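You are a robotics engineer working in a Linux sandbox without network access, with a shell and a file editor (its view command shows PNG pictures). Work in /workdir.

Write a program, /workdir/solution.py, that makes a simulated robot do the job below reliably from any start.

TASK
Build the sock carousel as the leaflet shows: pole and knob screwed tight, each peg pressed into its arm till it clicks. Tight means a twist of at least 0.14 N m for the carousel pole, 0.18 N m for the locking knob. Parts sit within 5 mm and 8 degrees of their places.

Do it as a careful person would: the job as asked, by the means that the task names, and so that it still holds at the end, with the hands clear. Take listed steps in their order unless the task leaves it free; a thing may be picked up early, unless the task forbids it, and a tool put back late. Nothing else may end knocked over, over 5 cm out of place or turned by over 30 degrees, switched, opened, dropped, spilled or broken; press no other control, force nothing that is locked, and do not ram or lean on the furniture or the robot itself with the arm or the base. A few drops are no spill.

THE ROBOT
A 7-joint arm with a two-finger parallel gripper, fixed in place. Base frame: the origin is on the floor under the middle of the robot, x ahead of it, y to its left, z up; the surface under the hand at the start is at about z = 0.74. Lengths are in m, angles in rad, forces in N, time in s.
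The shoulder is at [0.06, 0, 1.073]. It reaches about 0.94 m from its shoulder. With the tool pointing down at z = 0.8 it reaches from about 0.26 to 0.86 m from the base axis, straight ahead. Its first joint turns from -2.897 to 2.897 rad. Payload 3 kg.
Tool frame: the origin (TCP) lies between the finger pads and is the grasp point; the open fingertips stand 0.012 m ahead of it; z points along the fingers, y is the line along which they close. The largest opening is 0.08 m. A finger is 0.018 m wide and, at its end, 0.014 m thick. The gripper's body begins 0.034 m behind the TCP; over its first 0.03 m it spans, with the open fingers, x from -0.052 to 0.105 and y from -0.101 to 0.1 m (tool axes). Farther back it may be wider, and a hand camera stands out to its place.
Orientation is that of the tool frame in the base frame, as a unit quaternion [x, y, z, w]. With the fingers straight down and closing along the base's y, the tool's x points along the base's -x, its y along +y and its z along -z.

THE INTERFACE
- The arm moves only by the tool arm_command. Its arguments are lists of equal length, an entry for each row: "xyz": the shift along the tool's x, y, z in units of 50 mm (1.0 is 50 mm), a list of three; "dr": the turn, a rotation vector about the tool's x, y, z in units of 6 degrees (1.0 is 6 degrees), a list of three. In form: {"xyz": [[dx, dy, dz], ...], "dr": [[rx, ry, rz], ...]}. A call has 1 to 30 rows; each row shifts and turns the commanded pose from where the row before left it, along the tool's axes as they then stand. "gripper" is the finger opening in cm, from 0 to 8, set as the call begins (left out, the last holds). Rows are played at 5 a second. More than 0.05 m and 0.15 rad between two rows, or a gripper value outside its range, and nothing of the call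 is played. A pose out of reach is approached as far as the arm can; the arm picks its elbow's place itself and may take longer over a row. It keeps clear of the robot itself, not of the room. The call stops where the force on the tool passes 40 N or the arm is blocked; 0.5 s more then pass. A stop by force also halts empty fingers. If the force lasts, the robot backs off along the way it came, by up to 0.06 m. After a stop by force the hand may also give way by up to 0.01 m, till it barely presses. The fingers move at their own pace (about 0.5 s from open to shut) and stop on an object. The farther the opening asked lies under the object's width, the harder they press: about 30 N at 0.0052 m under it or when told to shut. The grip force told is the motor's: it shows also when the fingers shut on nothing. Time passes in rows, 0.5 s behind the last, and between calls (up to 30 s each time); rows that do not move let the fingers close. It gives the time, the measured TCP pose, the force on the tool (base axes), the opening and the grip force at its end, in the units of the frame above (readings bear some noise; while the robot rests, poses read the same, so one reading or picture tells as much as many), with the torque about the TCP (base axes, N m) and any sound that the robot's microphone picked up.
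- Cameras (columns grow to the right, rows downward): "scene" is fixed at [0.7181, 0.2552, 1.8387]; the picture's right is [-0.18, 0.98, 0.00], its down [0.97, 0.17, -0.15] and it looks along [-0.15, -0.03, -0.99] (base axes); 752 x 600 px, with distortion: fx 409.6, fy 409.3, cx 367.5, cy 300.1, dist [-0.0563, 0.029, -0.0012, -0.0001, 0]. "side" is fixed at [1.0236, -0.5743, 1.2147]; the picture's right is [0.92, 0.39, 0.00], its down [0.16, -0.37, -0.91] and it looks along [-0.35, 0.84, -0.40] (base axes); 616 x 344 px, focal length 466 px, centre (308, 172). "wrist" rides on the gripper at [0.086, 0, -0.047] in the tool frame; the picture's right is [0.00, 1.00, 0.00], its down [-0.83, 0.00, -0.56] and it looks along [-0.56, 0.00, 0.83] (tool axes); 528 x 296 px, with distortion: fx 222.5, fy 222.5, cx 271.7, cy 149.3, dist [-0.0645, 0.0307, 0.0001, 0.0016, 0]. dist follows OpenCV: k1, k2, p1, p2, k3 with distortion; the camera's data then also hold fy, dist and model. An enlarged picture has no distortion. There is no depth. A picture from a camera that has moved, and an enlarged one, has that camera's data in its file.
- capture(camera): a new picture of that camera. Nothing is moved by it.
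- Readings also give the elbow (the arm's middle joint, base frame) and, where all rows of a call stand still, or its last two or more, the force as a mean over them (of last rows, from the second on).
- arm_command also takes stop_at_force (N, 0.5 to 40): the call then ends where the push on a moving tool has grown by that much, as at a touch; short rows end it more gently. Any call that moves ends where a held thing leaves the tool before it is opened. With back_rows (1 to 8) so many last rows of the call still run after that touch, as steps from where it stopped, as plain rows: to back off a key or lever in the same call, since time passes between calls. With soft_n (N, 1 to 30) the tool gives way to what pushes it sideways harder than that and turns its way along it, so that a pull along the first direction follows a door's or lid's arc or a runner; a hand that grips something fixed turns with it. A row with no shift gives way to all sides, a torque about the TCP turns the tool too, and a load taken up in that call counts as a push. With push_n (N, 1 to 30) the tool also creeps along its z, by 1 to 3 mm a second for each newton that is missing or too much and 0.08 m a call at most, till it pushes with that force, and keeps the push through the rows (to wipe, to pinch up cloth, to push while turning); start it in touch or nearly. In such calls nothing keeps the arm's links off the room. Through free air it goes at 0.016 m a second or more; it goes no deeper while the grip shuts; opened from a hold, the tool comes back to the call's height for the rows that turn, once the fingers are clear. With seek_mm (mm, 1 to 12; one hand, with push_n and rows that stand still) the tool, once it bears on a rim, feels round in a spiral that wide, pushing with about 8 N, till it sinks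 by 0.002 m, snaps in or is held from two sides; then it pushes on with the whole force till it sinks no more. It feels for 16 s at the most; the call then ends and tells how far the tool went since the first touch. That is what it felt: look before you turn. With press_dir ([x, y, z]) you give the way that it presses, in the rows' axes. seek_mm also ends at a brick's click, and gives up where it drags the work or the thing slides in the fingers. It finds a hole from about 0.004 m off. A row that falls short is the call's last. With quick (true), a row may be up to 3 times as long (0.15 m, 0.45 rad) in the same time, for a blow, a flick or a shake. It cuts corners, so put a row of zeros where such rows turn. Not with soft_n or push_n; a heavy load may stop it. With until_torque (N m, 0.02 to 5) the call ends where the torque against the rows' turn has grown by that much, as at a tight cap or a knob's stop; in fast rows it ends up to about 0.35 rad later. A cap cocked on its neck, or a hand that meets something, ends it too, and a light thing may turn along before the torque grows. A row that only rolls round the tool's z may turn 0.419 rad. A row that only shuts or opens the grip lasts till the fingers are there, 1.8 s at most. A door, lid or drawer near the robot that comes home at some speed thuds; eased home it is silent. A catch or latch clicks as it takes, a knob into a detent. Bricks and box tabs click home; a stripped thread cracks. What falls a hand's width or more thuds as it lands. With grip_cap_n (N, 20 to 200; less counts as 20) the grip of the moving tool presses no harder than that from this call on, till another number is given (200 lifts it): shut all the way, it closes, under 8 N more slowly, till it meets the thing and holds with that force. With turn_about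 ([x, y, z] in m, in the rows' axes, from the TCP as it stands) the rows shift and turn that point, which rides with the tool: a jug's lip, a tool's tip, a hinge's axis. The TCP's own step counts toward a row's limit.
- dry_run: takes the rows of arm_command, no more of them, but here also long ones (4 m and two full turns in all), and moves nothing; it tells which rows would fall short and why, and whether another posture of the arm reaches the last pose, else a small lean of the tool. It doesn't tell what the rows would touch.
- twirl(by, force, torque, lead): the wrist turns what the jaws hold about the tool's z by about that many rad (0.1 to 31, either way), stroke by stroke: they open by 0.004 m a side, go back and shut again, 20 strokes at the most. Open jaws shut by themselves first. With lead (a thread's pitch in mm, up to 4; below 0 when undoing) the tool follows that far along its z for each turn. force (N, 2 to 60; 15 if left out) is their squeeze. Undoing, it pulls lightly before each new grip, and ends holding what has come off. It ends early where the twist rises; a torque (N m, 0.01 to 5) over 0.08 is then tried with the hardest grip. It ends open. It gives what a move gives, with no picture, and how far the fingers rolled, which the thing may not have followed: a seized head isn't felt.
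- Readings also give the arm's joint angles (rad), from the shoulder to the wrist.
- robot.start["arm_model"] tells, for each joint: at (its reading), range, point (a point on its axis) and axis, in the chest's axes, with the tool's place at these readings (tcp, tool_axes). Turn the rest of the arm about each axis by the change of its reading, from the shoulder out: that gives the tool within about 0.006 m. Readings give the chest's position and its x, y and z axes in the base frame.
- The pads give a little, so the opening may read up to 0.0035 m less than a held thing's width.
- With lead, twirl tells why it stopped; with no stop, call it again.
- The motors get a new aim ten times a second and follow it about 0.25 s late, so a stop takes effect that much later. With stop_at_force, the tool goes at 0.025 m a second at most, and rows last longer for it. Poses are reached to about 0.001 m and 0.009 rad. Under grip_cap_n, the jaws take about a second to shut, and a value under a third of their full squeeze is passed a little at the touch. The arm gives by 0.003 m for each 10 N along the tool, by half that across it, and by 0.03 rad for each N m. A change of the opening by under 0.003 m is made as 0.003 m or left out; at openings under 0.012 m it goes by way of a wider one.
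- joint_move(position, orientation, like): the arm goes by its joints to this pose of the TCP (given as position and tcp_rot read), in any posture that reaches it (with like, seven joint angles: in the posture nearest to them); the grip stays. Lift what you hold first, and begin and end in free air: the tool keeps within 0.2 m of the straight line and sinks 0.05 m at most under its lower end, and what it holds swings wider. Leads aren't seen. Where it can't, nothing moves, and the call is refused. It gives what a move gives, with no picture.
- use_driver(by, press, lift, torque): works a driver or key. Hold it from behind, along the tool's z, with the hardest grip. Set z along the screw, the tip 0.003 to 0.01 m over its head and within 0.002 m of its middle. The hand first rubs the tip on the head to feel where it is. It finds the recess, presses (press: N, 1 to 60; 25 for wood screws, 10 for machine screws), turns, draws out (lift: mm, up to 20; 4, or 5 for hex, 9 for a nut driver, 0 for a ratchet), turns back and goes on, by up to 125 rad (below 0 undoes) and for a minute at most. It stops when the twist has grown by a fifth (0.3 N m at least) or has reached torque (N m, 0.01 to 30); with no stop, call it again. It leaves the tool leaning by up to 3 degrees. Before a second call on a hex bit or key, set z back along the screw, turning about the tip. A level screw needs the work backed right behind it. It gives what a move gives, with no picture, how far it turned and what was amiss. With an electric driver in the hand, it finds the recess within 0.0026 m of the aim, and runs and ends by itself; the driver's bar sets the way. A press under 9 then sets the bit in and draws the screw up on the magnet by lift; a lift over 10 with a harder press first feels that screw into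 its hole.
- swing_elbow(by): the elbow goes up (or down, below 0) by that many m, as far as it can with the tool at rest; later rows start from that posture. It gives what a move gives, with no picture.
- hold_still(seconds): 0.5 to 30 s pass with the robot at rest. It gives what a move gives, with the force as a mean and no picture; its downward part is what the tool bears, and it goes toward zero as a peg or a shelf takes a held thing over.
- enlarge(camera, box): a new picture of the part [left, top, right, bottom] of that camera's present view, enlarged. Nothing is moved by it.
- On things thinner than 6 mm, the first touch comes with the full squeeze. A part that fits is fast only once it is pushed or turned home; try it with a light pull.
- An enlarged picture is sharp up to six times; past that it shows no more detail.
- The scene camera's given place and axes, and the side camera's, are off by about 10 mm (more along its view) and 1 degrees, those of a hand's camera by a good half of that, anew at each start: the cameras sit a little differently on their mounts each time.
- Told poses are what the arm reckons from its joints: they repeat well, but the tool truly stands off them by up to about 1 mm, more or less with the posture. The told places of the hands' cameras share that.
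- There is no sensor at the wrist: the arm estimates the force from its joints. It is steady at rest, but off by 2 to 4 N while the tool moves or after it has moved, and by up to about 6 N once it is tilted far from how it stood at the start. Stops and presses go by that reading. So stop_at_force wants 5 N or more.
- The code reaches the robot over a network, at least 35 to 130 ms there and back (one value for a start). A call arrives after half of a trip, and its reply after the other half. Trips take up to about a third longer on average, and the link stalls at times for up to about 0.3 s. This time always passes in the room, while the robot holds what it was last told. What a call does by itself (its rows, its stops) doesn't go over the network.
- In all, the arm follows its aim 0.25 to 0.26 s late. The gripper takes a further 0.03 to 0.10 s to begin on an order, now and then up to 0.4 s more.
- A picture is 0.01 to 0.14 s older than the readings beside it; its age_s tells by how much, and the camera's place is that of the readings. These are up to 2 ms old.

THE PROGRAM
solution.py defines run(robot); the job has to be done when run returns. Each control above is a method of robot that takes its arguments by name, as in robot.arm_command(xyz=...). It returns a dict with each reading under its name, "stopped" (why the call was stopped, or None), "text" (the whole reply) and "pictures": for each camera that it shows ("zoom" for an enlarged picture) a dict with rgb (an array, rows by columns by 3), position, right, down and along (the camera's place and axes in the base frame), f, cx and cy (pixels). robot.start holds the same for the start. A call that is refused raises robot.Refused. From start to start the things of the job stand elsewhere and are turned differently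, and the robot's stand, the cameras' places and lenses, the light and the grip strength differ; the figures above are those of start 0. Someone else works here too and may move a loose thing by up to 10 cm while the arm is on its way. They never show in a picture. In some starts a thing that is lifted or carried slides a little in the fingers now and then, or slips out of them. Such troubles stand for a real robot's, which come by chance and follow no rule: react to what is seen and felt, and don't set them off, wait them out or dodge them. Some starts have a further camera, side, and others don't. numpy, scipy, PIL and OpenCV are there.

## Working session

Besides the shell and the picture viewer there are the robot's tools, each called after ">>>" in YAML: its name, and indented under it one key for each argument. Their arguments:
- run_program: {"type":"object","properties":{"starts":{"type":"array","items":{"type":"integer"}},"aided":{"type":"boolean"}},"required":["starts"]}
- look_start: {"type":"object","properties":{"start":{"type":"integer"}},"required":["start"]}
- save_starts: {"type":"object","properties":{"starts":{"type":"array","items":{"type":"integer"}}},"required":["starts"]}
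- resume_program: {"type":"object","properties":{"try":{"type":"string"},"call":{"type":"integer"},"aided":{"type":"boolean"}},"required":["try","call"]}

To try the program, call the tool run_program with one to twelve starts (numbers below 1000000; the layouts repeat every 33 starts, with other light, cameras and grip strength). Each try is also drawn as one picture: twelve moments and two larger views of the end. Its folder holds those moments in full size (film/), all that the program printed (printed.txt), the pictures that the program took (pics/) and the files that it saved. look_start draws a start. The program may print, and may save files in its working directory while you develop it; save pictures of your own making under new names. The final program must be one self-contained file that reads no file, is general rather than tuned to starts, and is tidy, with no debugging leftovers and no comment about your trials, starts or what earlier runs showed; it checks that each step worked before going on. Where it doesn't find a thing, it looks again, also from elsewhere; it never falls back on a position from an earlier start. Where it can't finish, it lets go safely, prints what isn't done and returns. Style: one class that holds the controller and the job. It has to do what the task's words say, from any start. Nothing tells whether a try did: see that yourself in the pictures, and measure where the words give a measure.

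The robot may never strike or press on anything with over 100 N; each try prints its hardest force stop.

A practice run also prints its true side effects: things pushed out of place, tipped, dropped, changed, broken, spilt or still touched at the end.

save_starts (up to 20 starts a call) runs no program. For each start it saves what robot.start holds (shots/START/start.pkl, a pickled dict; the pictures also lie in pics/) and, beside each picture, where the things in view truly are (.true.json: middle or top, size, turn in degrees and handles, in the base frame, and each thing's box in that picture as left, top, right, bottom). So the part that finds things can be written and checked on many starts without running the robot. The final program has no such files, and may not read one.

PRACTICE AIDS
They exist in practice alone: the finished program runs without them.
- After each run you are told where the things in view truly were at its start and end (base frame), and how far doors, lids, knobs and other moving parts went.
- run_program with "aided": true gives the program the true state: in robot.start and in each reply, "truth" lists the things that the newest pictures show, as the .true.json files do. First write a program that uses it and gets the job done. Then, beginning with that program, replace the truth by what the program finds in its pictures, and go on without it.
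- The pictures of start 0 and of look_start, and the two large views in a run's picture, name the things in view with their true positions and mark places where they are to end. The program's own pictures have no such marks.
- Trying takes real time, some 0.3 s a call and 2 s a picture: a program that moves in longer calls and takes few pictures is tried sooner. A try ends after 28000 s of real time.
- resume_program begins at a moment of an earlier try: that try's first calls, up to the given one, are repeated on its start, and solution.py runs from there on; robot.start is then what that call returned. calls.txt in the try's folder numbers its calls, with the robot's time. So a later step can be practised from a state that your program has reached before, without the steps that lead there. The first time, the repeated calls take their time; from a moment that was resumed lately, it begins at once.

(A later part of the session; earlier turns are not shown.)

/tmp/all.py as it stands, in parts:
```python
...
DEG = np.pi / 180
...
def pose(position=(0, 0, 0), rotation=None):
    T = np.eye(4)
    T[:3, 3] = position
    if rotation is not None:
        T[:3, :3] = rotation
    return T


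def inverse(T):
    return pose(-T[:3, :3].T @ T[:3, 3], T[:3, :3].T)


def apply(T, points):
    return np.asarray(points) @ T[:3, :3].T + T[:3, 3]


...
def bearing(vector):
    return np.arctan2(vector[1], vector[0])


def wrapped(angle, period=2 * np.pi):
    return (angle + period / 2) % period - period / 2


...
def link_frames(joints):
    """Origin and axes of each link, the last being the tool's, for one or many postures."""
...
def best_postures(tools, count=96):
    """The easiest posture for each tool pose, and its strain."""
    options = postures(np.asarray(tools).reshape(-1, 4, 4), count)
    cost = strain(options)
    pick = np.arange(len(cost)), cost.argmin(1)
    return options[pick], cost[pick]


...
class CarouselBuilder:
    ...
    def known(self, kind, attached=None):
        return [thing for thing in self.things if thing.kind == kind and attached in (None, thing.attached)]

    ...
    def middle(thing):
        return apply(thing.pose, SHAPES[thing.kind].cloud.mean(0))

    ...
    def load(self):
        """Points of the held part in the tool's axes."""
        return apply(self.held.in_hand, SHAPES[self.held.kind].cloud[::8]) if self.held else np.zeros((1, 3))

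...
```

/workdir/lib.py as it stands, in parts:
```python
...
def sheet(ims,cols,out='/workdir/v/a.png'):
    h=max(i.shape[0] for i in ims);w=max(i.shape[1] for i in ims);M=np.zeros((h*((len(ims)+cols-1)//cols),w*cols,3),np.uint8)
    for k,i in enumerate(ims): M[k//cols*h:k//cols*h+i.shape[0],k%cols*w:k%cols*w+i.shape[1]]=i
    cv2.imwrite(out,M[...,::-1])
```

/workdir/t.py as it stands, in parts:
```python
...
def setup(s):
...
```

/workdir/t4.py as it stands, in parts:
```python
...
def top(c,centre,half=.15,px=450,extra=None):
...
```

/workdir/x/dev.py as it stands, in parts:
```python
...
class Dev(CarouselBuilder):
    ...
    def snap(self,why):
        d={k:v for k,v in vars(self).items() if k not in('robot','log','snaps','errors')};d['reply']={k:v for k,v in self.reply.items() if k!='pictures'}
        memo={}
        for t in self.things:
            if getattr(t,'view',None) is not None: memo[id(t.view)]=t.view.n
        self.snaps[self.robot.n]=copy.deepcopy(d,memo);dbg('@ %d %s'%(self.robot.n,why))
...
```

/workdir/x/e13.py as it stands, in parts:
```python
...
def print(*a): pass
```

```bash
cd /workdir && cat src/45_spot.py; cat dset.py t.py t4.py t5.py; cat x/full.py; nproc; free -g
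```

```text
# ---------------------------------------------------------------- finding things

def ramp(values, low, high):
    return np.clip((values - low) / (high - low), 0, 1)


def evidence(view, kind, camera):
    """Two maps: how much each pixel looks like that kind of thing (0 to 1), and a tone in which it stands out."""
    scale = min(view.f * max(-camera[2, 2], 0.4) / (camera[2, 3] - TABLE), 3000)

    def morph(image, operation, width):
        size = int(width * scale) // 2 * 2 + 3
        padded = cv2.copyMakeBorder(image, size, size, size, size, cv2.BORDER_REPLICATE)
        return cv2.morphologyEx(padded, operation, np.ones((size, size), np.uint8))[size:-size, size:-size]

    r, g, b = np.moveaxis(view.smooth, -1, 0)
    total, palest, colour = r + g + b + 30, view.smooth.min(-1), SHAPES[kind].colour
    if colour == 'pink':
        sign = ramp((r - g) / total, 0.09, 0.18) * ramp((b - g) / total, -0.04, 0)
    elif colour == 'blue':
        sign = ramp((b - r) / total, 0.1, 0.2) * ramp((b - g) / total, 0.02, 0.07)
    elif colour == 'green':
        sign = morph(ramp((g - np.maximum(r, b)) / total, 0.04, 0.09), cv2.MORPH_CLOSE, 0.07)
    else:
        grey, light = ramp(palest / (view.smooth.max(-1) + 1), 0.62, 0.76), np.log(r + palest + 40)
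        if kind == 'leaflet':
            grey, light = morph(grey, cv2.MORPH_CLOSE, 0.03), morph(light, cv2.MORPH_CLOSE, 0.03)
        ground = morph(light, cv2.MORPH_OPEN, {'leaflet': 0.45, 'foot': 0.19}.get(kind, 0.04))
        return np.stack([grey * ramp(light - ground, 0.08, 0.2), 5 * light], -1)
    return np.stack([sign, sign], -1)


def make_stance(kind, tilt):
    """A way of resting on the ground, with probe points inside the thing and in pairs across its outline."""
    shape, chance = SHAPES[kind], np.random.default_rng(0)
    rotation = turn(np.array(tilt) * DEG)
    inner = []
    for piece in shape.pieces[:1] if shape.colour == 'green' else shape.pieces:
        points = chance.uniform(piece.corners.min(0), piece.corners.max(0), (200000 if kind == 'leaflet' else 4000, 3))
        inner.append(points[(points @ piece.faces[:, :3].T + piece.faces[:, 3]).max(1) < -1.2 * MM])
    inner = np.vstack(inner)
    step = max(4 * MM, np.ptp(inner, axis=0).max() / 28)
    inner = inner[np.unique(np.floor(inner / step), axis=0, return_index=True)[1]]
    middle = np.append((inner @ rotation.T).mean(0)[:2], (shape.corners @ rotation.T)[:, 2].min())
    rest = pose(-middle, rotation)
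    inner = apply(rest, inner)
    edge = inner[chance.integers(len(inner), size=8000)]
    outward = step * unit(chance.normal(size=(8000, 3)) * (1, 1, 0))
    free = cKDTree(inner[:, :2]).query((edge + 1.6 * outward)[:, :2])[0] > 1.2 * step
    edge, outward = edge[free][:60], outward[free][:60]
    is_round = np.ptp(np.linalg.norm(edge[:, :2], axis=1)) < 15 * MM
    yaws = np.arange(-120, -15, 6) if kind == 'leaflet' else np.arange(0, 360, 360 if is_round else 10)
    return Record(rest=rest, step=step, inner=chance.permutation(inner)[:80], yaws=yaws * DEG,
                  pairs=np.vstack([edge - 0.3 * outward, edge + 1.6 * outward]))


def depth_map(view, bodies):
    """How far the nearest of the bodies (shapes posed in the camera's axes) is at each pixel."""
    width, height = view.size
    directions = rays(view, np.stack(np.meshgrid(np.arange(0, width, 2), np.arange(0, height, 2)), -1).reshape(-1, 2))
    depth = np.full(len(directions), 9.0)
    for shape, T in bodies:
        depth = np.minimum(depth, first_hit(shape, T, directions))
    depth = cv2.resize(depth.reshape((height + 1) // 2, -1), (int(width), int(height)), interpolation=cv2.INTER_NEAREST)
    return cv2.erode(depth, np.ones((3, 3), np.uint8))


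def probe(view, maps, depth, points):
    """The maps' values at points (in the camera's axes), and which of them can be seen at all."""
    where = np.rint(pixels(view, points)).astype(int)
    inside = np.all((where >= 0) & (where < view.size), axis=-1)
    column, row = np.moveaxis(np.clip(where, 0, view.size - 1), -1, 0)
    return maps[row, column], inside & (points[..., 2] < depth[row, column] + 8 * MM)


def likeness(view, camera, maps, depth, stance, places):
    """How well a stance explains the evidence at places (x, y, z, yaw), from 0 to 1."""
    def mean(values, seen):
        return (values * seen).sum(1) / (0.75 * seen.sum(1) + 0.25 * seen.shape[1])

    into = inverse(camera)
    axes = (into[:3, :3] @ about_z(places[:, 3])).transpose(0, 2, 1).astype(np.float32)
    points = np.vstack([stance.inner, stance.pairs]).astype(np.float32) @ axes
    found, seen = probe(view, maps, depth, points + apply(into, places[:, :3])[:, None].astype(np.float32))
    count = len(stance.inner)
    (inside, outside), visible = np.split(found[:, count:, 1], 2, axis=1), np.logical_and(*np.split(seen[:, count:], 2, axis=1))
    return np.sqrt(mean(found[:, :count, 0], seen[:, :count]) * mean(ramp(inside - outside, 0.15, 0.7), visible))


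def on_level(view, camera, where, level, ground):
    """The points on the ground under those that show at these pixels and lie at that level."""
    ways = rays(view, where) @ camera[:3, :3].T
    ways = ways[ways[:, 2] < -0.2]
    points = camera[:3, 3] + ways * ((level - camera[2, 3]) / ways[:, 2:])
    points[:, 2] = ground(points)
    return points[np.isfinite(points[:, 2])]


def spot(view, camera, maps, depth, stance, ground, count=5):
    """The likeliest poses of a thing in one stance, with their scores; ground gives the height under points."""
    rows, columns = np.nonzero(((maps[..., 0] > 0.5) & (depth > 0))[::2, ::2])
    seeds = on_level(view, camera, np.stack([columns, rows], 1) * 2, TRAY_FLOOR + stance.inner[:, 2].mean(), ground)
    seeds = seeds[np.unique(np.rint(seeds[:, :2] / (1.5 * stance.step)), axis=0, return_index=True)[1]]
    if not len(seeds):
        return []
    chance = np.random.default_rng(0)
    places = np.vstack([np.column_stack([seeds, bearing(seeds.T) + yaw]) for yaw in stance.yaws])
    scores = np.concatenate([likeness(view, camera, maps, depth, stance, places[k:k + 2000]) for k in range(0, len(places), 2000)])
    found = []
    for _ in range(count):
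        best = places[scores.argmax()]
        near = np.linalg.norm(places[:, :2] - best[:2], axis=1) < 5 * stance.step
        scores[near & (np.abs(wrapped(places[:, 3] - best[3])) < 35 * DEG)] = -1
        for size in (2, 1, 0.5):
            trials = best + size * chance.normal(size=(150, 4)) * (stance.step, stance.step, 0, 4 * DEG)
            trials[0] = best
            trials[:, 2] = ground(trials[:, :3])
            trials = trials[np.isfinite(trials[:, 2])]
            trial_scores = likeness(view, camera, maps, depth, stance, trials)
            best = trials[trial_scores.argmax()]
        found.append((trial_scores.max(), pose(best[:3], about_z(best[3])) @ stance.rest))
    return found


def spot_standing_pole(view, camera, depth, ground, count=3):
    """Like spot, but by the outline alone: a standing pole is dim but for its collar."""
    rows, columns = np.nonzero(depth[::2, ::2] > 0)
    seeds = on_level(view, camera, np.stack([columns, rows], 1) * 2, TRAY_FLOOR + 0.12, ground)
    sides = [(0, side * radius, z) for side in (1, -1) for radius, z in [(11, z) for z in range(20, 100, 12)] + [(6, 140), (6, 155)]]
    outline = np.vstack([circle(16, 121, count=16)[2:-1], sides]) * MM
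    outward = 2 * MM * unit(outline * (1, 1, 0))
    into, scores = inverse(camera), [np.zeros(0)]
    for part in np.array_split(seeds, len(seeds) // 4000 + 1):
        axes = (into[:3, :3] @ about_z(bearing((part - camera[:3, 3]).T))).transpose(0, 2, 1)
        (inside, seen), (outside, _) = [probe(view, view.smooth, depth, points @ axes + apply(into, part)[:, None])
                                        for points in (outline - outward, outline + outward)]
        step = (inside - outside) / (inside.mean(-1, keepdims=True) + 30)
        collar, shaft = ramp(step[:, :13].mean(-1), 0.02, 0.12), ramp(np.linalg.norm(step[:, 13:], axis=-1), 0.04, 0.15)
        scores.append(np.sqrt((collar * seen[:, :13]).mean(1) * (shaft * seen[:, 13:]).mean(1)))
    scores, found = np.concatenate(scores), []
    for _ in range(min(count, len(seeds))):
        found.append((scores.max(), pose(seeds[scores.argmax()])))
        scores[np.linalg.norm(seeds - found[-1][1][:3, 3], axis=1) < 0.02] = 0
    return found


TILTS = {'arm tray': [(0, 0, 0)], 'peg tray': [(0, 0, 0)], 'leaflet': [(0, 0, 0)], 'foot': [(0, 0, 0)],
         'pole': [(0, 88.4, 0)], 'hub': [(0, 0, 0)], 'arm': [(0, 0, 0)], 'knob': [(0, 0, 0)], 'peg': [(0, 82, 0)]}
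STANCES = {kind: [make_stance(kind, tilt) for tilt in tilts] for kind, tilts in TILTS.items()}
# What it takes to believe in a thing: its likeness, the share of its edges found, their sum, the share of it in sight.
PROOF = {'arm tray': (0.6, 0.6, 1.45, 0.75), 'peg tray': (0.6, 0.6, 1.45, 0.75), 'leaflet': (0.6, 0.7, 1.5, 0.6),
         'foot': (0.88, 0.7, 1.65, 0.75), 'pole': (0.75, 0.78, 1.65, 0.6), 'hub': (0.5, 0.4, 1.2, 0.5),
         'arm': (0.6, 0.6, 1.45, 0.6), 'knob': (0.5, 0.5, 1.25, 0.4), 'peg': (0.45, 0.5, 1.2, 0.15)}
from lib import *
def load(s):
    d=pickle.load(open(f'/workdir/data/{s}.pkl','rb'))
    for e in d:
        v=make_view(e['pic']);e['view']=v
        e['cam']=v.told if e['name'].startswith('scene') else v.told@d[-1]['fix']
    return d
def get(d,name):
    r=[e for e in d if e['name']==name];return r[0] if r else None
def truth(d):
    th={}
    for e in d:
        for t in e['truth'] or []: th[(t['name'],tuple(t['centre']))]=t
    return list(th.values())
def alltruth(s):
    import ortho
    th={}
    for t in ortho.things(s)+truth(load(s)): th[(t['name'],tuple(np.round(t['centre'],2)))]=t
    return list(th.values())
MOUNT=pose([.0863,-.0003,-.0466],np.array([[0,1,0],[-.8269,0,-.5623],[-.5623,0,.8269]]).T)
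class Off(CarouselBuilder):
    def __init__(self,err=np.eye(4)):
        self.things=[];self.sockets=[];self.held=None;self.failures=0;self.chance=np.random.default_rng(0);self.aim=pose((.5,.3,1.1),facing_down(np.pi));self.wide=Record(f=222.5,centre=np.array([271.,149]),size=np.array([528,296]));self.camera_error=err;self.mount=MOUNT
def revive(v,opening=80):
    v.smooth=cv2.GaussianBlur(v.rgb.astype(np.float32),(0,0),.8)
    if not hasattr(v,'fingers'): v.fingers=make_shape('black',finger_solids(opening,1)+finger_solids(opening,-1),spacing=50)
    return v
CENTRE={'arm':(.083,0,.011),'pole':(0,0,.086),'peg':(0,0,.03),'hub':(0,0,.02),'knob':(0,0,.016),'foot':(0,0,.021),'leaflet':(0,0,.133),'arm tray':(0,0,.006),'peg tray':(0,0,.027)}
NAMES={'arm':'carousel arm','pole':'carousel pole','peg':'swivel peg','hub':'slotted hub','knob':'locking knob','foot':'weighted carousel foot','leaflet':'leaflet','arm tray':'arm tray','peg tray':'peg tray'}
def compare(kind,T,th):
    c=apply(T,CENTRE[kind]);cand=[t for t in th if NAMES[kind] in t['name']]
    if not cand: return 'notruth',0
    t=min(cand,key=lambda t:np.linalg.norm(c-t['centre']));d=(c-t['centre'])/MM
    tilt=np.arccos(T[2,2])/DEG;s='%s d%s'%(kind,np.round(d).astype(int).tolist())
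    if kind in('arm','leaflet','arm tray','peg tray'): s+=' y%.0f'%wrapped(bearing(T[:3,0])/DEG-t['yaw'],180 if kind=='arm tray' else 360)
    if kind in('peg','pole'): s+=' t%.0f/%d'%(tilt,t['tilt'])
    return s,np.linalg.norm(d)
def fixtures(c,th):
    for k in FIXTURES:
        for t in th:
            if NAMES[k] in t['name']:
                T=pose(t['centre'][:2]+[TABLE],about_z(t['yaw']*DEG));c.things.append(Record(kind=k,pose=T,attached=False,view=None,failures=0));break
def snap(run,n):
    c=Off();L=pickle.load(open(f'/workdir/runs/{run}/log.pkl','rb'));vars(c).update(pickle.load(open(f'/workdir/runs/{run}/snaps.pkl','rb'))[n])
    for t in c.things: t.view=revive(L[t.view]['view'])
    c.L=L;return c
from dset import *
def desc(p,pl):
    T=p.path[0];G=inverse(p.in_hand)
    return 'c%.1f sl%d/%d w%d+%d%s'%(p.cost,np.arccos(-T[2,2])/DEG,np.arccos(-pl.tool[2,2])/DEG,p.width/MM,round((p.opening-p.width)/MM),'' if len(p.path)==2 else ' x%d'%len(p.path))
def setup(s):
    c=Off();c.things=pickle.load(open('data/scenes.pkl','rb'))[s%100];[setattr(t,'misses',[]) for t in c.things];foot=c.known('foot')[0];note=''
    if s>=100:
        r=np.random.default_rng(s);obs=cKDTree(c.obstacles(c.others(foot)).data[:,:2])
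        for _ in range(1000):
            d=r.uniform(.04,.1)*heading(r.uniform(0,7))
            if obs.query((foot.pose[:3,3]+d)[:2])[0]>.085: foot.pose=shifted(foot.pose,d);note='r%d(%+d)'%(np.linalg.norm(foot.pose[:2,3])*1e3,d[:2]@unit(foot.pose[:2,3])*1e3);break
    c.add_to_carousel(foot);c.search=lambda k:None
    return c,note
if __name__=='__main__':
  for s in map(int,sys.argv[1:]):
    c,note=setup(s);out=[];t0=time.time()
    for kind,n in PART_COUNTS.items():
        o=[];t1=time.time()
        if not c.open_sockets(kind): break
        for _ in range(min(n,len(c.known(kind)))):
            try:
                for tr in range(3):
                    p=c.plan(kind);t=p.thing
                    if not p.socket: raise RuntimeError
                    t.in_hand=p.in_hand;t.width=p.width;c.held=t;pl=c.first_placing([p.socket]);c.held=None
                    if p.cost>3.2 or not p.socket.base: o.append(desc(p,pl)+('' if p.socket.base else ' S'))
                    t.pose=pl.seat.copy()
                    if p.socket.base: break
            except RuntimeError as e: o.append('NONE');break
            if kind=='pole': t.pose=pose(t.pose[:3,3]-.005*Z)
            if kind=='peg': t.pose[2,3]-=.0145
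            c.sockets=[k for k in c.sockets if k is not p.socket];c.add_to_carousel(t)
        if o: out.append(kind+': '+', '.join(o))
    print(s,note,'%.0fs'%(time.time()-t0),' | '.join(out),flush=True)
from t import *
def upto(s):
    c,note=setup(s)
    for kind,n in PART_COUNTS.items():
        for _ in range(min(n,len(c.known(kind)))):
            try:
                for tr in range(3):
                    p=c.plan(kind);t=p.thing
                    if not p.socket: raise RuntimeError
                    t.in_hand=p.in_hand;t.width=p.width;c.held=t;pl=c.first_placing([p.socket]);c.held=None
                    t.pose=pl.seat.copy()
                    if p.socket.base: break
            except RuntimeError as e: return c
            if kind=='pole': t.pose=pose(t.pose[:3,3]-.005*Z)
            if kind=='peg': t.pose[2,3]-=.0145
            c.sockets=[k for k in c.sockets if k is not p.socket];c.add_to_carousel(t)
def top(c,centre,half=.15,px=450,extra=None):
    im=np.full((px,px,3),60,np.uint8);P=[];C=[]
    for t in c.things:
        p=apply(t.pose,SHAPES[t.kind].cloud);col=np.array({'pink':(255,100,170),'green':(60,200,60),'white':(230,230,230),'blue':(60,90,255)}[SHAPES[t.kind].colour])
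        P.append(p);C.append(col*np.clip(.45+(p[:,2:]-TABLE)*10,0,1))
    if extra is not None: P.append(extra);C.append(np.tile((255,255,0),(len(extra),1)))
    P=np.vstack(P);C=np.vstack(C)
    for k in np.argsort(P[:,2]):
        u=(P[k,:2]-centre[:2])/half*px/2
        if abs(u).max()<px/2: cv2.circle(im,(int(px/2-u[1]),int(px/2-u[0])),2,C[k].tolist(),-1)
    return im
if __name__=='__main__':
  ims=[]
  for s in map(int,sys.argv[1:]):
    c=upto(s);del c.search;pickle.dump((c.things,c.sockets),open(f'/tmp/none{s}.pkl','wb'));p=c.known('peg',False);tr=inverse(c.known('peg tray')[0].pose)
    for t in p: print(s,apply(tr@t.pose,[(0,0,0),(0,0,.052)])*1e3)
    ims.append(top(c,c.middle(p[0])))
  sheet(ims,3)
from t4 import *
ims=[]
for s in (5,17):
    c=Off();c.things,c.sockets=pickle.load(open(f'/tmp/none{s}.pkl','rb'));c.search=lambda k:None
    for _ in range(3):
        t0=time.time();p=c.plan('peg');print(s,p.cost,p.socket is None,time.time()-t0,np.arccos(-p.path[0][2,2])/DEG,p.path[0][2,3])
        if p.socket: break
        f=make_shape('black',finger_solids(0,1)[:1]+finger_solids(0,-1)[:1]).corners
        ims.append(top(c,c.middle(p.thing),.1,extra=np.vstack([apply(T,f) for T in p.path[:2]]+[np.linspace(p.path[0][:3,3],p.path[1][:3,3],20)[8:]])))
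        d=(p.path[0]-p.path[1])[:3,3];p.thing.pose=shifted(p.thing.pose,d-.008*unit(d))
sheet(ims,3)
def run(robot):
    c=Dev(robot)
    try: c.build()
    finally:
        c.save();print('t %d cpu %.0f'%(c.reply['time_s'],time.process_time()),len(c.errors),'; '.join(list(dict.fromkeys(c.errors))[:5]))
2
               total        used        free      shared  buff/cache   available
Mem:               3           0           2           0           0           3
Swap:              0           0           0
```

```bash
cd /workdir && cat lib.py && ls runs | tail -16 && cat > /tmp/a.py <<'E'
from t4 import *
ims=[]
sc=pickle.load(open('data/scenes.pkl','rb'))
for s in range(20):
    c,_=setup(s);tr=c.known('peg tray')[0].pose
    o=[]
    for t in c.known('peg'):
        if t.pose[2,2]<.9:
            a=apply(inverse(tr)@t.pose,[(0,0,0),(0,0,.052)])*1e3
            o.append('tail(%d,%d) head(%d,%d) r%d'%(*a[0,:2],*a[1,:2],np.linalg.norm(c.middle(t)[:2])*1e3))
    print(s,'tray r%d b%d relyaw %d'%(np.linalg.norm(tr[:2,3])*1e3,bearing(tr[:3,3])/DEG,wrapped(bearing(tr[:3,1])-bearing(tr[:3,3]))/DEG),'foot(tray)',np.round(apply(inverse(tr),c.known('foot')[0].pose[:3,3])[:2]*1e3),' | '.join(o))
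E
OMP_NUM_THREADS=1 PYTHONPATH=. python3 /tmp/a.py
```

```text
import glob,pickle,json,time,sys
open('/tmp/all.py','w').write(_s:=''.join(open(_f).read() for _f in sorted(glob.glob('/workdir/src/[0-8]*.py'))));exec(compile(_s,'/tmp/all.py','exec'))
np.set_printoptions(precision=4,suppress=True,linewidth=170)
def draw(view,items,scale=1,label=''):
    im=cv2.resize(view.rgb,None,fx=scale,fy=scale,interpolation=cv2.INTER_CUBIC)
    for it in items:
        shape,T=it[:2]
        p,n,s=expected_edges(shape,T,view,it[2] if len(it)>2 else ())
        for w in pixels(view,apply(T,p)): cv2.circle(im,tuple(np.rint(((w+.5)*scale-.5)*16).astype(int)),12,(255,255,0) if shape.colour!='white' else (255,0,0),-1,cv2.LINE_AA,4)
    cv2.putText(im,label,(3,14),0,.5,(0,255,255),1)
    return im
def sheet(ims,cols,out='/workdir/v/a.png'):
    h=max(i.shape[0] for i in ims);w=max(i.shape[1] for i in ims);M=np.zeros((h*((len(ims)+cols-1)//cols),w*cols,3),np.uint8)
    for k,i in enumerate(ims): M[k//cols*h:k//cols*h+i.shape[0],k%cols*w:k%cols*w+i.shape[1]]=i
    cv2.imwrite(out,M[...,::-1])
024_start4
024_start6
025_start1
025_start11
025_start2
025_start3
025_start4
025_start6
026_start0
026_start10
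026_start17
026_start18
026_start34
026_start5
026_start7
026_start9Traceback (most recent call last):
  File "/tmp/a.py", line 1, in <module>
    from t4 import *
  File "/workdir/t4.py", line 1, in <module>
    from t import *
  File "/workdir/t.py", line 1, in <module>
    from dset import *
  File "/workdir/dset.py", line 1, in <module>
    from lib import *
  File "/workdir/lib.py", line 2, in <module>
    open('/tmp/all.py','w').write(_s:=''.join(open(_f).read() for _f in sorted(glob.glob('/workdir/src/[0-8]*.py'))));exec(compile(_s,'/tmp/all.py','exec'))
                                                                                                                      ~~~~^^^^^^^^^^^^^^^^^^^^^^^^^^^^^^^^^^
  File "/tmp/all.py", line 9, in <module>
    import cv2
ModuleNotFoundError: No module named 'cv2'
```

```bash
cd /workdir && cat > a1.py <<'E'
from t4 import *
ims=[]
for run,n in (('026_start0',415),('026_start18',396),('026_start5',378),('026_start7',388),('026_start17',None)):
    S=pickle.load(open(f'runs/{run}/snaps.pkl','rb'))
    if n is None: print(list(S));n=list(S)[-1]
    c=snap(run,n);tr=c.known('peg tray')[0].pose
    for t in c.known('peg',False):
        a=apply(inverse(tr)@t.pose,[(0,0,0),(0,0,.052)])*1e3
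        print(run,'tail(%d,%d,%d) head(%d,%d,%d) r%d'%(*a[0],*a[1],np.linalg.norm(c.middle(t)[:2])*1e3))
    ims.append(top(c,tr[:3,3],.25,400))
im=cv2.imread('start0/pics/000_scene.png')[...,::-1];ims.append(cv2.resize(im,(500,400))[:,50:450])
sheet(ims,3)
E
OMP_NUM_THREADS=1 python3 a1.py; for r in 0 5 7 17 18; do echo $r; cat runs/026_start$r/printed.txt | cut -c1-600; done
```

```text
026_start0 tail(51,-37,9) head(57,-88,16) r863
026_start18 tail(162,111,7) head(191,68,13) r946
026_start5 tail(32,-69,7) head(84,-65,14) r847
026_start5 tail(111,-130,7) head(77,-92,15) r841
026_start7 tail(114,-131,10) head(62,-132,17) r713
[]
0
The carousel is not finished, for the fingers do not get round the peg. Still to be fitted: peg.
t 3397 cpu 3097 12 pick@1241: the fingers do not get round the peg; pick@1436: the fingers do not get round the peg; pick@1632: the fingers do not get round the peg; pick@1828: the fingers do not get round the peg; pick@2023: the fingers do not get round the peg
5
The carousel is not finished, for the fingers do not get round the peg. Still to be fitted: peg, peg.
t 2503 cpu 1402 13 calibrate@28: the views of the foot do not agree; pick@1016: the fingers did not close on the peg; pick@1152: the fingers did not close on the peg; travel@1236: the peg is not in the fingers; pick@1378: the fingers do not get round the peg
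7
The carousel is not finished, for the fingers do not get round the peg. Still to be fitted: peg.
t 2110 cpu 1241 14 tighten_pole@193: the hand was stopped on its way; tighten_pole@207: the hand was stopped on its way; pick@892: the fingers did not close on the peg; pick@1034: the fingers do not get round the peg; pick@1114: the fingers did not close on the peg
17
The carousel is not finished, for the views of the foot do not agree. Still to be fitted: pole, hub, arm, arm, arm, arm, arm, knob, peg, peg, peg, peg, peg.
t 516 cpu 61 12 calibrate@47: the views of the foot do not agree; calibrate@98: the views of the foot do not agree; calibrate@138: the views of the foot do not agree; calibrate@198: the views of the foot do not agree; calibrate@228: the views of the foot do not agree
18
The carousel is not finished, for the fingers do not get round the peg. Still to be fitted: peg.
t 1774 cpu 911 14 pick@887: the fingers do not get round the peg; pick@905: the fingers do not get round the peg; pick@1021: the fingers did not close on the peg; pick@1109: the fingers do not get round the peg; pick@1167: the fingers do not get round the pegTraceback (most recent call last):
  File "/workdir/a1.py", line 5, in <module>
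    if n is None: print(list(S));n=list(S)[-1]
                                   ~~~~~~~^^^^
IndexError: list index out of range
```

```bash
cd /workdir && sed -i "s/,('026_start17',None)//" a1.py && sed -i "s/^sheet(ims,3)/ims.append(cv2.resize(cv2.imread('start0\/pics\/000_side.png')[...,::-1],(716,400))[:,150:550]);sheet(ims,3)/" a1.py && OMP_NUM_THREADS=1 python3 a1.py
```

```text
026_start0 tail(51,-37,9) head(57,-88,16) r863
026_start18 tail(162,111,7) head(191,68,13) r946
026_start5 tail(32,-69,7) head(84,-65,14) r847
026_start5 tail(111,-130,7) head(77,-92,15) r841
026_start7 tail(114,-131,10) head(62,-132,17) r713
```

View /workdir/v/a.png

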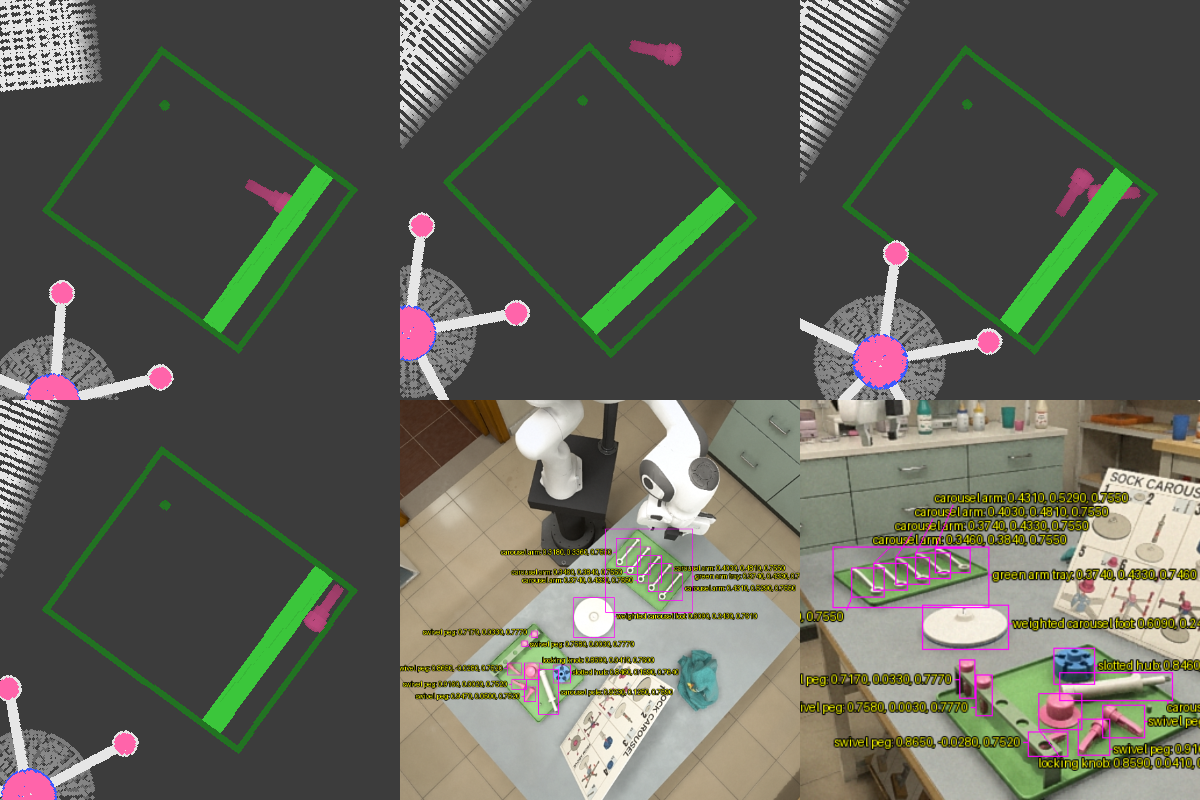

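```bash
cd /workdir && cat > a1.py <<'E'
from dset import *
import re
# deviation of real posture from best posture
D=[]
for f in sorted(glob.glob('runs/02[56]*/debug.txt')):
    Q=np.array([eval(m) for m in re.findall(r' q (\[[^]]*\])',open(f).read())]);Q=np.unique(Q,axis=0)
    fr=link_frames(Q);T=np.array([pose(p,R) for p,R in zip(*fr[-1])])
    b,c=best_postures(T,96);fb=link_frames(b)
    ok=np.isfinite(c)&(fr[4][0][:,2]<1.02)
    d1=np.linalg.norm((fr[4][0]+fr[4][1]@np.array([0,.08,0]))-(fb[4][0]+fb[4][1]@np.array([0,.08,0])),axis=1)
    d2=np.linalg.norm((fr[4][0]+fr[4][1]@np.array([0,.08,-.14]))-(fb[4][0]+fb[4][1]@np.array([0,.08,-.14])),axis=1)
    d3=((fr[4][0]+fr[4][1]@np.array([0,.08,0]))-(fb[4][0]+fb[4][1]@np.array([0,.08,0])))[:,2]
    if ok.any(): print(f[5:16],ok.sum(),np.percentile(d1[ok],(50,90,99)).round(3),np.percentile(d2[ok],(50,90,99)).round(3),np.percentile(d3[ok],(1,10,90,99)).round(3),np.percentile(abs(Q-b)[ok,2],(50,90,99)).round(2))
E
OMP_NUM_THREADS=1 python3 a1.py; grep -h "plan peg.*stage" runs/02[56]*/debug.txt | awk '{$1=$1};1' | cut -c1-110 | uniq | tail -40; grep -v "^   \.\|^> \|^< \|^look\|  fit" runs/026_start18/debug.txt | sed -n '/@ 396/,$p' | head -20
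```

```text
025_start1/ 11 [0.02  0.123 0.151] [0.031 0.126 0.129] [-0.004 -0.002  0.01   0.013] [0.25 0.34 0.46]
025_start11 20 [0.006 0.025 0.037] [0.008 0.05  0.059] [-0.018 -0.017  0.001  0.003] [0.08 0.48 0.61]
025_start2/ 36 [0.023 0.056 0.08 ] [0.036 0.096 0.128] [-0.008 -0.004  0.003  0.007] [0.28 0.61 0.81]
025_start3/ 27 [0.019 0.035 0.045] [0.028 0.052 0.069] [-0.002 -0.002  0.004  0.007] [0.22 0.42 0.46]
025_start4/ 33 [0.027 0.071 0.123] [0.034 0.106 0.151] [-0.049 -0.005  0.002  0.005] [0.2  0.77 0.93]
025_start6/ 47 [0.014 0.028 0.045] [0.023 0.046 0.07 ] [-0.009 -0.005  0.005  0.006] [0.19 0.4  0.54]
026_start0/ 52 [0.009 0.03  0.055] [0.018 0.044 0.059] [-0.008 -0.002  0.005  0.01 ] [0.16 0.32 0.42]
026_start10 51 [0.014 0.033 0.036] [0.024 0.042 0.049] [-0.012 -0.009  0.002  0.006] [0.17 0.33 0.61]
026_start17 9 [0.049 0.05  0.051] [0.074 0.077 0.078] [-0.001 -0.001  0.002  0.003] [0.59 0.6  0.61]
026_start18 66 [0.013 0.03  0.059] [0.018 0.043 0.072] [-0.016 -0.008  0.001  0.005] [0.1  0.27 0.52]
026_start34 48 [0.015 0.045 0.129] [0.026 0.051 0.13 ] [-0.015 -0.008  0.004  0.017] [0.18 0.46 0.71]
026_start5/ 47 [0.012 0.023 0.032] [0.023 0.04  0.059] [-0.004 -0.     0.006  0.007] [0.23 0.49 0.61]
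026_start7/ 43 [0.026 0.043 0.059] [0.041 0.065 0.07 ] [-0.002 -0.001  0.007  0.018] [0.41 0.54 0.65]
026_start9/ 38 [0.016 0.038 0.051] [0.031 0.064 0.076] [-0.007 -0.004  0.004  0.009] [0.26 0.48 0.58]
plan peg [712. 42. 755.] c5.4 slant 23 lean 0 w60 o69 rough stage 2 in_hand [ 2.6 -29.6 9.3]
plan peg [731. 33. 754.] c6.4 slant 0 lean 0 w60 o74 rough stage 4 in_hand [ 0. -29.6 16.8]
plan peg [732. 34. 753.] c6.5 slant 0 lean 0 w60 o74 rough stage 4 in_hand [ 0. -29.6 16.7]
plan peg [732. 34. 753.] c7.8 slant 0 lean 0 w60 o74 rough stage 4 in_hand [-0. 29.6 16.7]
plan peg [732. 34. 753.] c7.6 slant 0 lean 0 w60 o74 rough stage 4 in_hand [-0. 29.6 16.7]
plan peg [732. 34. 753.] c7.8 slant 0 lean 0 w60 o74 rough stage 4 in_hand [-0. 29.6 16.7]
plan peg [732. 34. 753.] c7.7 slant 0 lean 0 w60 o74 rough stage 4 in_hand [-0. 29.6 16.7]
plan peg [732. 34. 753.] c7.8 slant 0 lean 0 w60 o74 rough stage 4 in_hand [-0. 29.6 16.7]
plan peg [732. 34. 753.] c8.6 slant 0 lean 0 w60 o74 rough stage 4 in_hand [ 0. -29.6 16.7]
plan peg [747. 26. 754.] c7.7 slant 8 lean 0 w60 o74 rough stage 4 in_hand [ 0.8 -29.6 15.9]
plan peg [747. 26. 754.] c8.5 slant 8 lean 0 w60 o74 rough stage 4 in_hand [-0.8 29.6 15.9]
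plan peg [747. 26. 754.] c8.3 slant 8 lean 0 w60 o74 rough stage 4 in_hand [-0.8 29.6 15.9]
plan peg [770. 18. 754.] c9.3 slant 0 lean 0 w59 o73 rough stage 4 in_hand [-13.4 29. 15.1]
plan peg [770. 18. 754.] c9.2 slant 8 lean 0 w59 o73 rough stage 4 in_hand [ 13.9 -29. 13.4]
plan peg [769. 18. 754.] c9.4 slant 8 lean 0 w59 o73 rough stage 4 in_hand [ 14. -29. 14.]
plan peg [763. -3. 750.] c4.6 slant 12 lean -12 w22 o27 stage 2 in_hand [51.5 1.5 15.6]
plan peg [764. -3. 754.] c4.1 slant 12 lean -12 w22 o27 stage 2 in_hand [51.4 1.6 15.9]
plan peg [764. -3. 754.] c4.8 slant 12 lean 12 w22 o27 stage 2 in_hand [-51.4 -1.6 15.9]
plan peg [764. -3. 754.] c4.5 slant 14 lean 12 w22 o27 stage 2 in_hand [-52. -1.4 8.2]
plan peg [764. -3. 754.] c5.9 slant 19 lean 12 w22 o27 stage 3 in_hand [-48.1 -1.4 28.1]
plan peg [764. -3. 754.] c5.6 slant 19 lean 12 w22 o27 stage 3 in_hand [-48.1 -1.4 28.2]
plan peg [764. -3. 754.] c6.5 slant 10 lean 6 w15 o24 stage 3 in_hand [-37. -0.5 5.9]
plan peg [764. -3. 754.] c6.2 slant 30 lean 0 w22 o42 rough stage 2 in_hand [-48. 0. -11.4]
plan peg [764. -6. 749.] c6.6 slant 14 lean -12 w22 o31 stage 2 in_hand [52. 1.3 9.5]
plan peg [764. -4. 754.] c6.5 slant 18 lean -10 w22 o42 rough stage 2 in_hand [51.6 1.3 4. ]
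plan peg [764. -5. 754.] c6.0 slant 25 lean -12 w22 o31 stage 3 in_hand [50.5 1.7 -2.4]
plan peg [764. -4. 753.] c6.3 slant 23 lean 0 w22 o42 rough stage 2 in_hand [50.4 -0. -4.2]
plan peg [764. -4. 754.] c6.8 slant 23 lean 0 w22 o42 rough stage 2 in_hand [-50.4 -0. -6.6]
plan peg [764. -4. 754.] c6.9 slant 10 lean 6 w15 o24 stage 3 in_hand [-37. -0.6 8.9]
plan peg [763. -3. 755.] c6.7 slant 8 lean 0 w60 o74 rough stage 2 in_hand [ 0.9 -29.6 16.7]
plan peg [764. -3. 754.] c6.8 slant 10 lean 6 w15 o24 stage 3 in_hand [-37. -0.5 8.8]
plan peg [764. -3. 753.] c6.7 slant 10 lean 6 w15 o24 stage 3 in_hand [-37. -0.6 10.5]
plan peg [764. -3. 753.] c7.3 slant 31 lean 10 w22 o39 rough stage 2 in_hand [-48.3 -1.3 -9.3]
plan peg [763. -3. 756.] c6.5 slant 8 lean 0 w60 o74 rough stage 2 in_hand [-0.8 29.6 15.9]
plan peg [765. -4. 750.] c4.5 slant 12 lean 12 w22 o31 stage 3 in_hand [-51.6 -1.4 15. ]
plan peg [764. -3. 754.] c4.4 slant 12 lean 12 w22 o27 stage 2 in_hand [-51.6 -1.4 15.1]
plan peg [775. 390. 750.] c2.0 slant 15 lean 0 w22 o36 stage 2 in_hand [-51.5 0. -4. ]
plan peg [775. 393. 752.] c1.6 slant 15 lean 0 w22 o36 stage 2 in_hand [-51.6 0. -3.6]
plan peg [550. 304. 755.] c4.4 slant 15 lean 0 w60 o74 rough stage 3 in_hand [ -1.9 -29.6 13. ]
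plan peg [550. 304. 755.] c4.0 slant 15 lean 0 w60 o74 rough stage 3 in_hand [ -1.9 -29.6 13. ]
@ 396 advance peg 1
  plan peg [ 929. -181.  752.] c6.6 slant 38 lean 0 w60 o74 rough stage 2 in_hand [ -3.2 -29.7  14.2]
  found peg [ 945.3 -162.3  751.5] tilt 85 merit 1.96
  plan shove [ 932. -160.  768.] [  0. -28.   0.] -2.35289061526431
  plan shove [ 932. -160.  769.] [  0. -28.   0.] -2.1148323806236156
! pick RuntimeError('the fingers do not get round the peg')
@ 405 advance peg 2
  plan shove [ 932. -160.  769.] [  0. -28.   0.] -2.040174018750793
  plan shove [ 930. -161.  769.] [ 14. -24.   0.] -3.571733543961349
! pick RuntimeError('the fingers do not get round the peg')
@ 412 advance peg 3
  plan shove [ 925. -152.  769.] [  7. -27.   0.] -3.3359024674928754
  plan shove [ 930. -161.  769.] [ 14. -24.   0.] -3.176387421403872
! pick RuntimeError('the fingers do not get round the peg')
@ 418 advance peg 4
  plan shove [ 930. -161.  769.] [ 14. -24.   0.] -2.88398333805876
  plan shove [ 930. -161.  769.] [ 14. -24.   0.] -2.216968601360657
! pick RuntimeError('the fingers do not get round the peg')
@ 424 advance peg 5
  plan shove [ 930. -144.  769.] [ 14. -24.   0.] -2.51078811696088
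```

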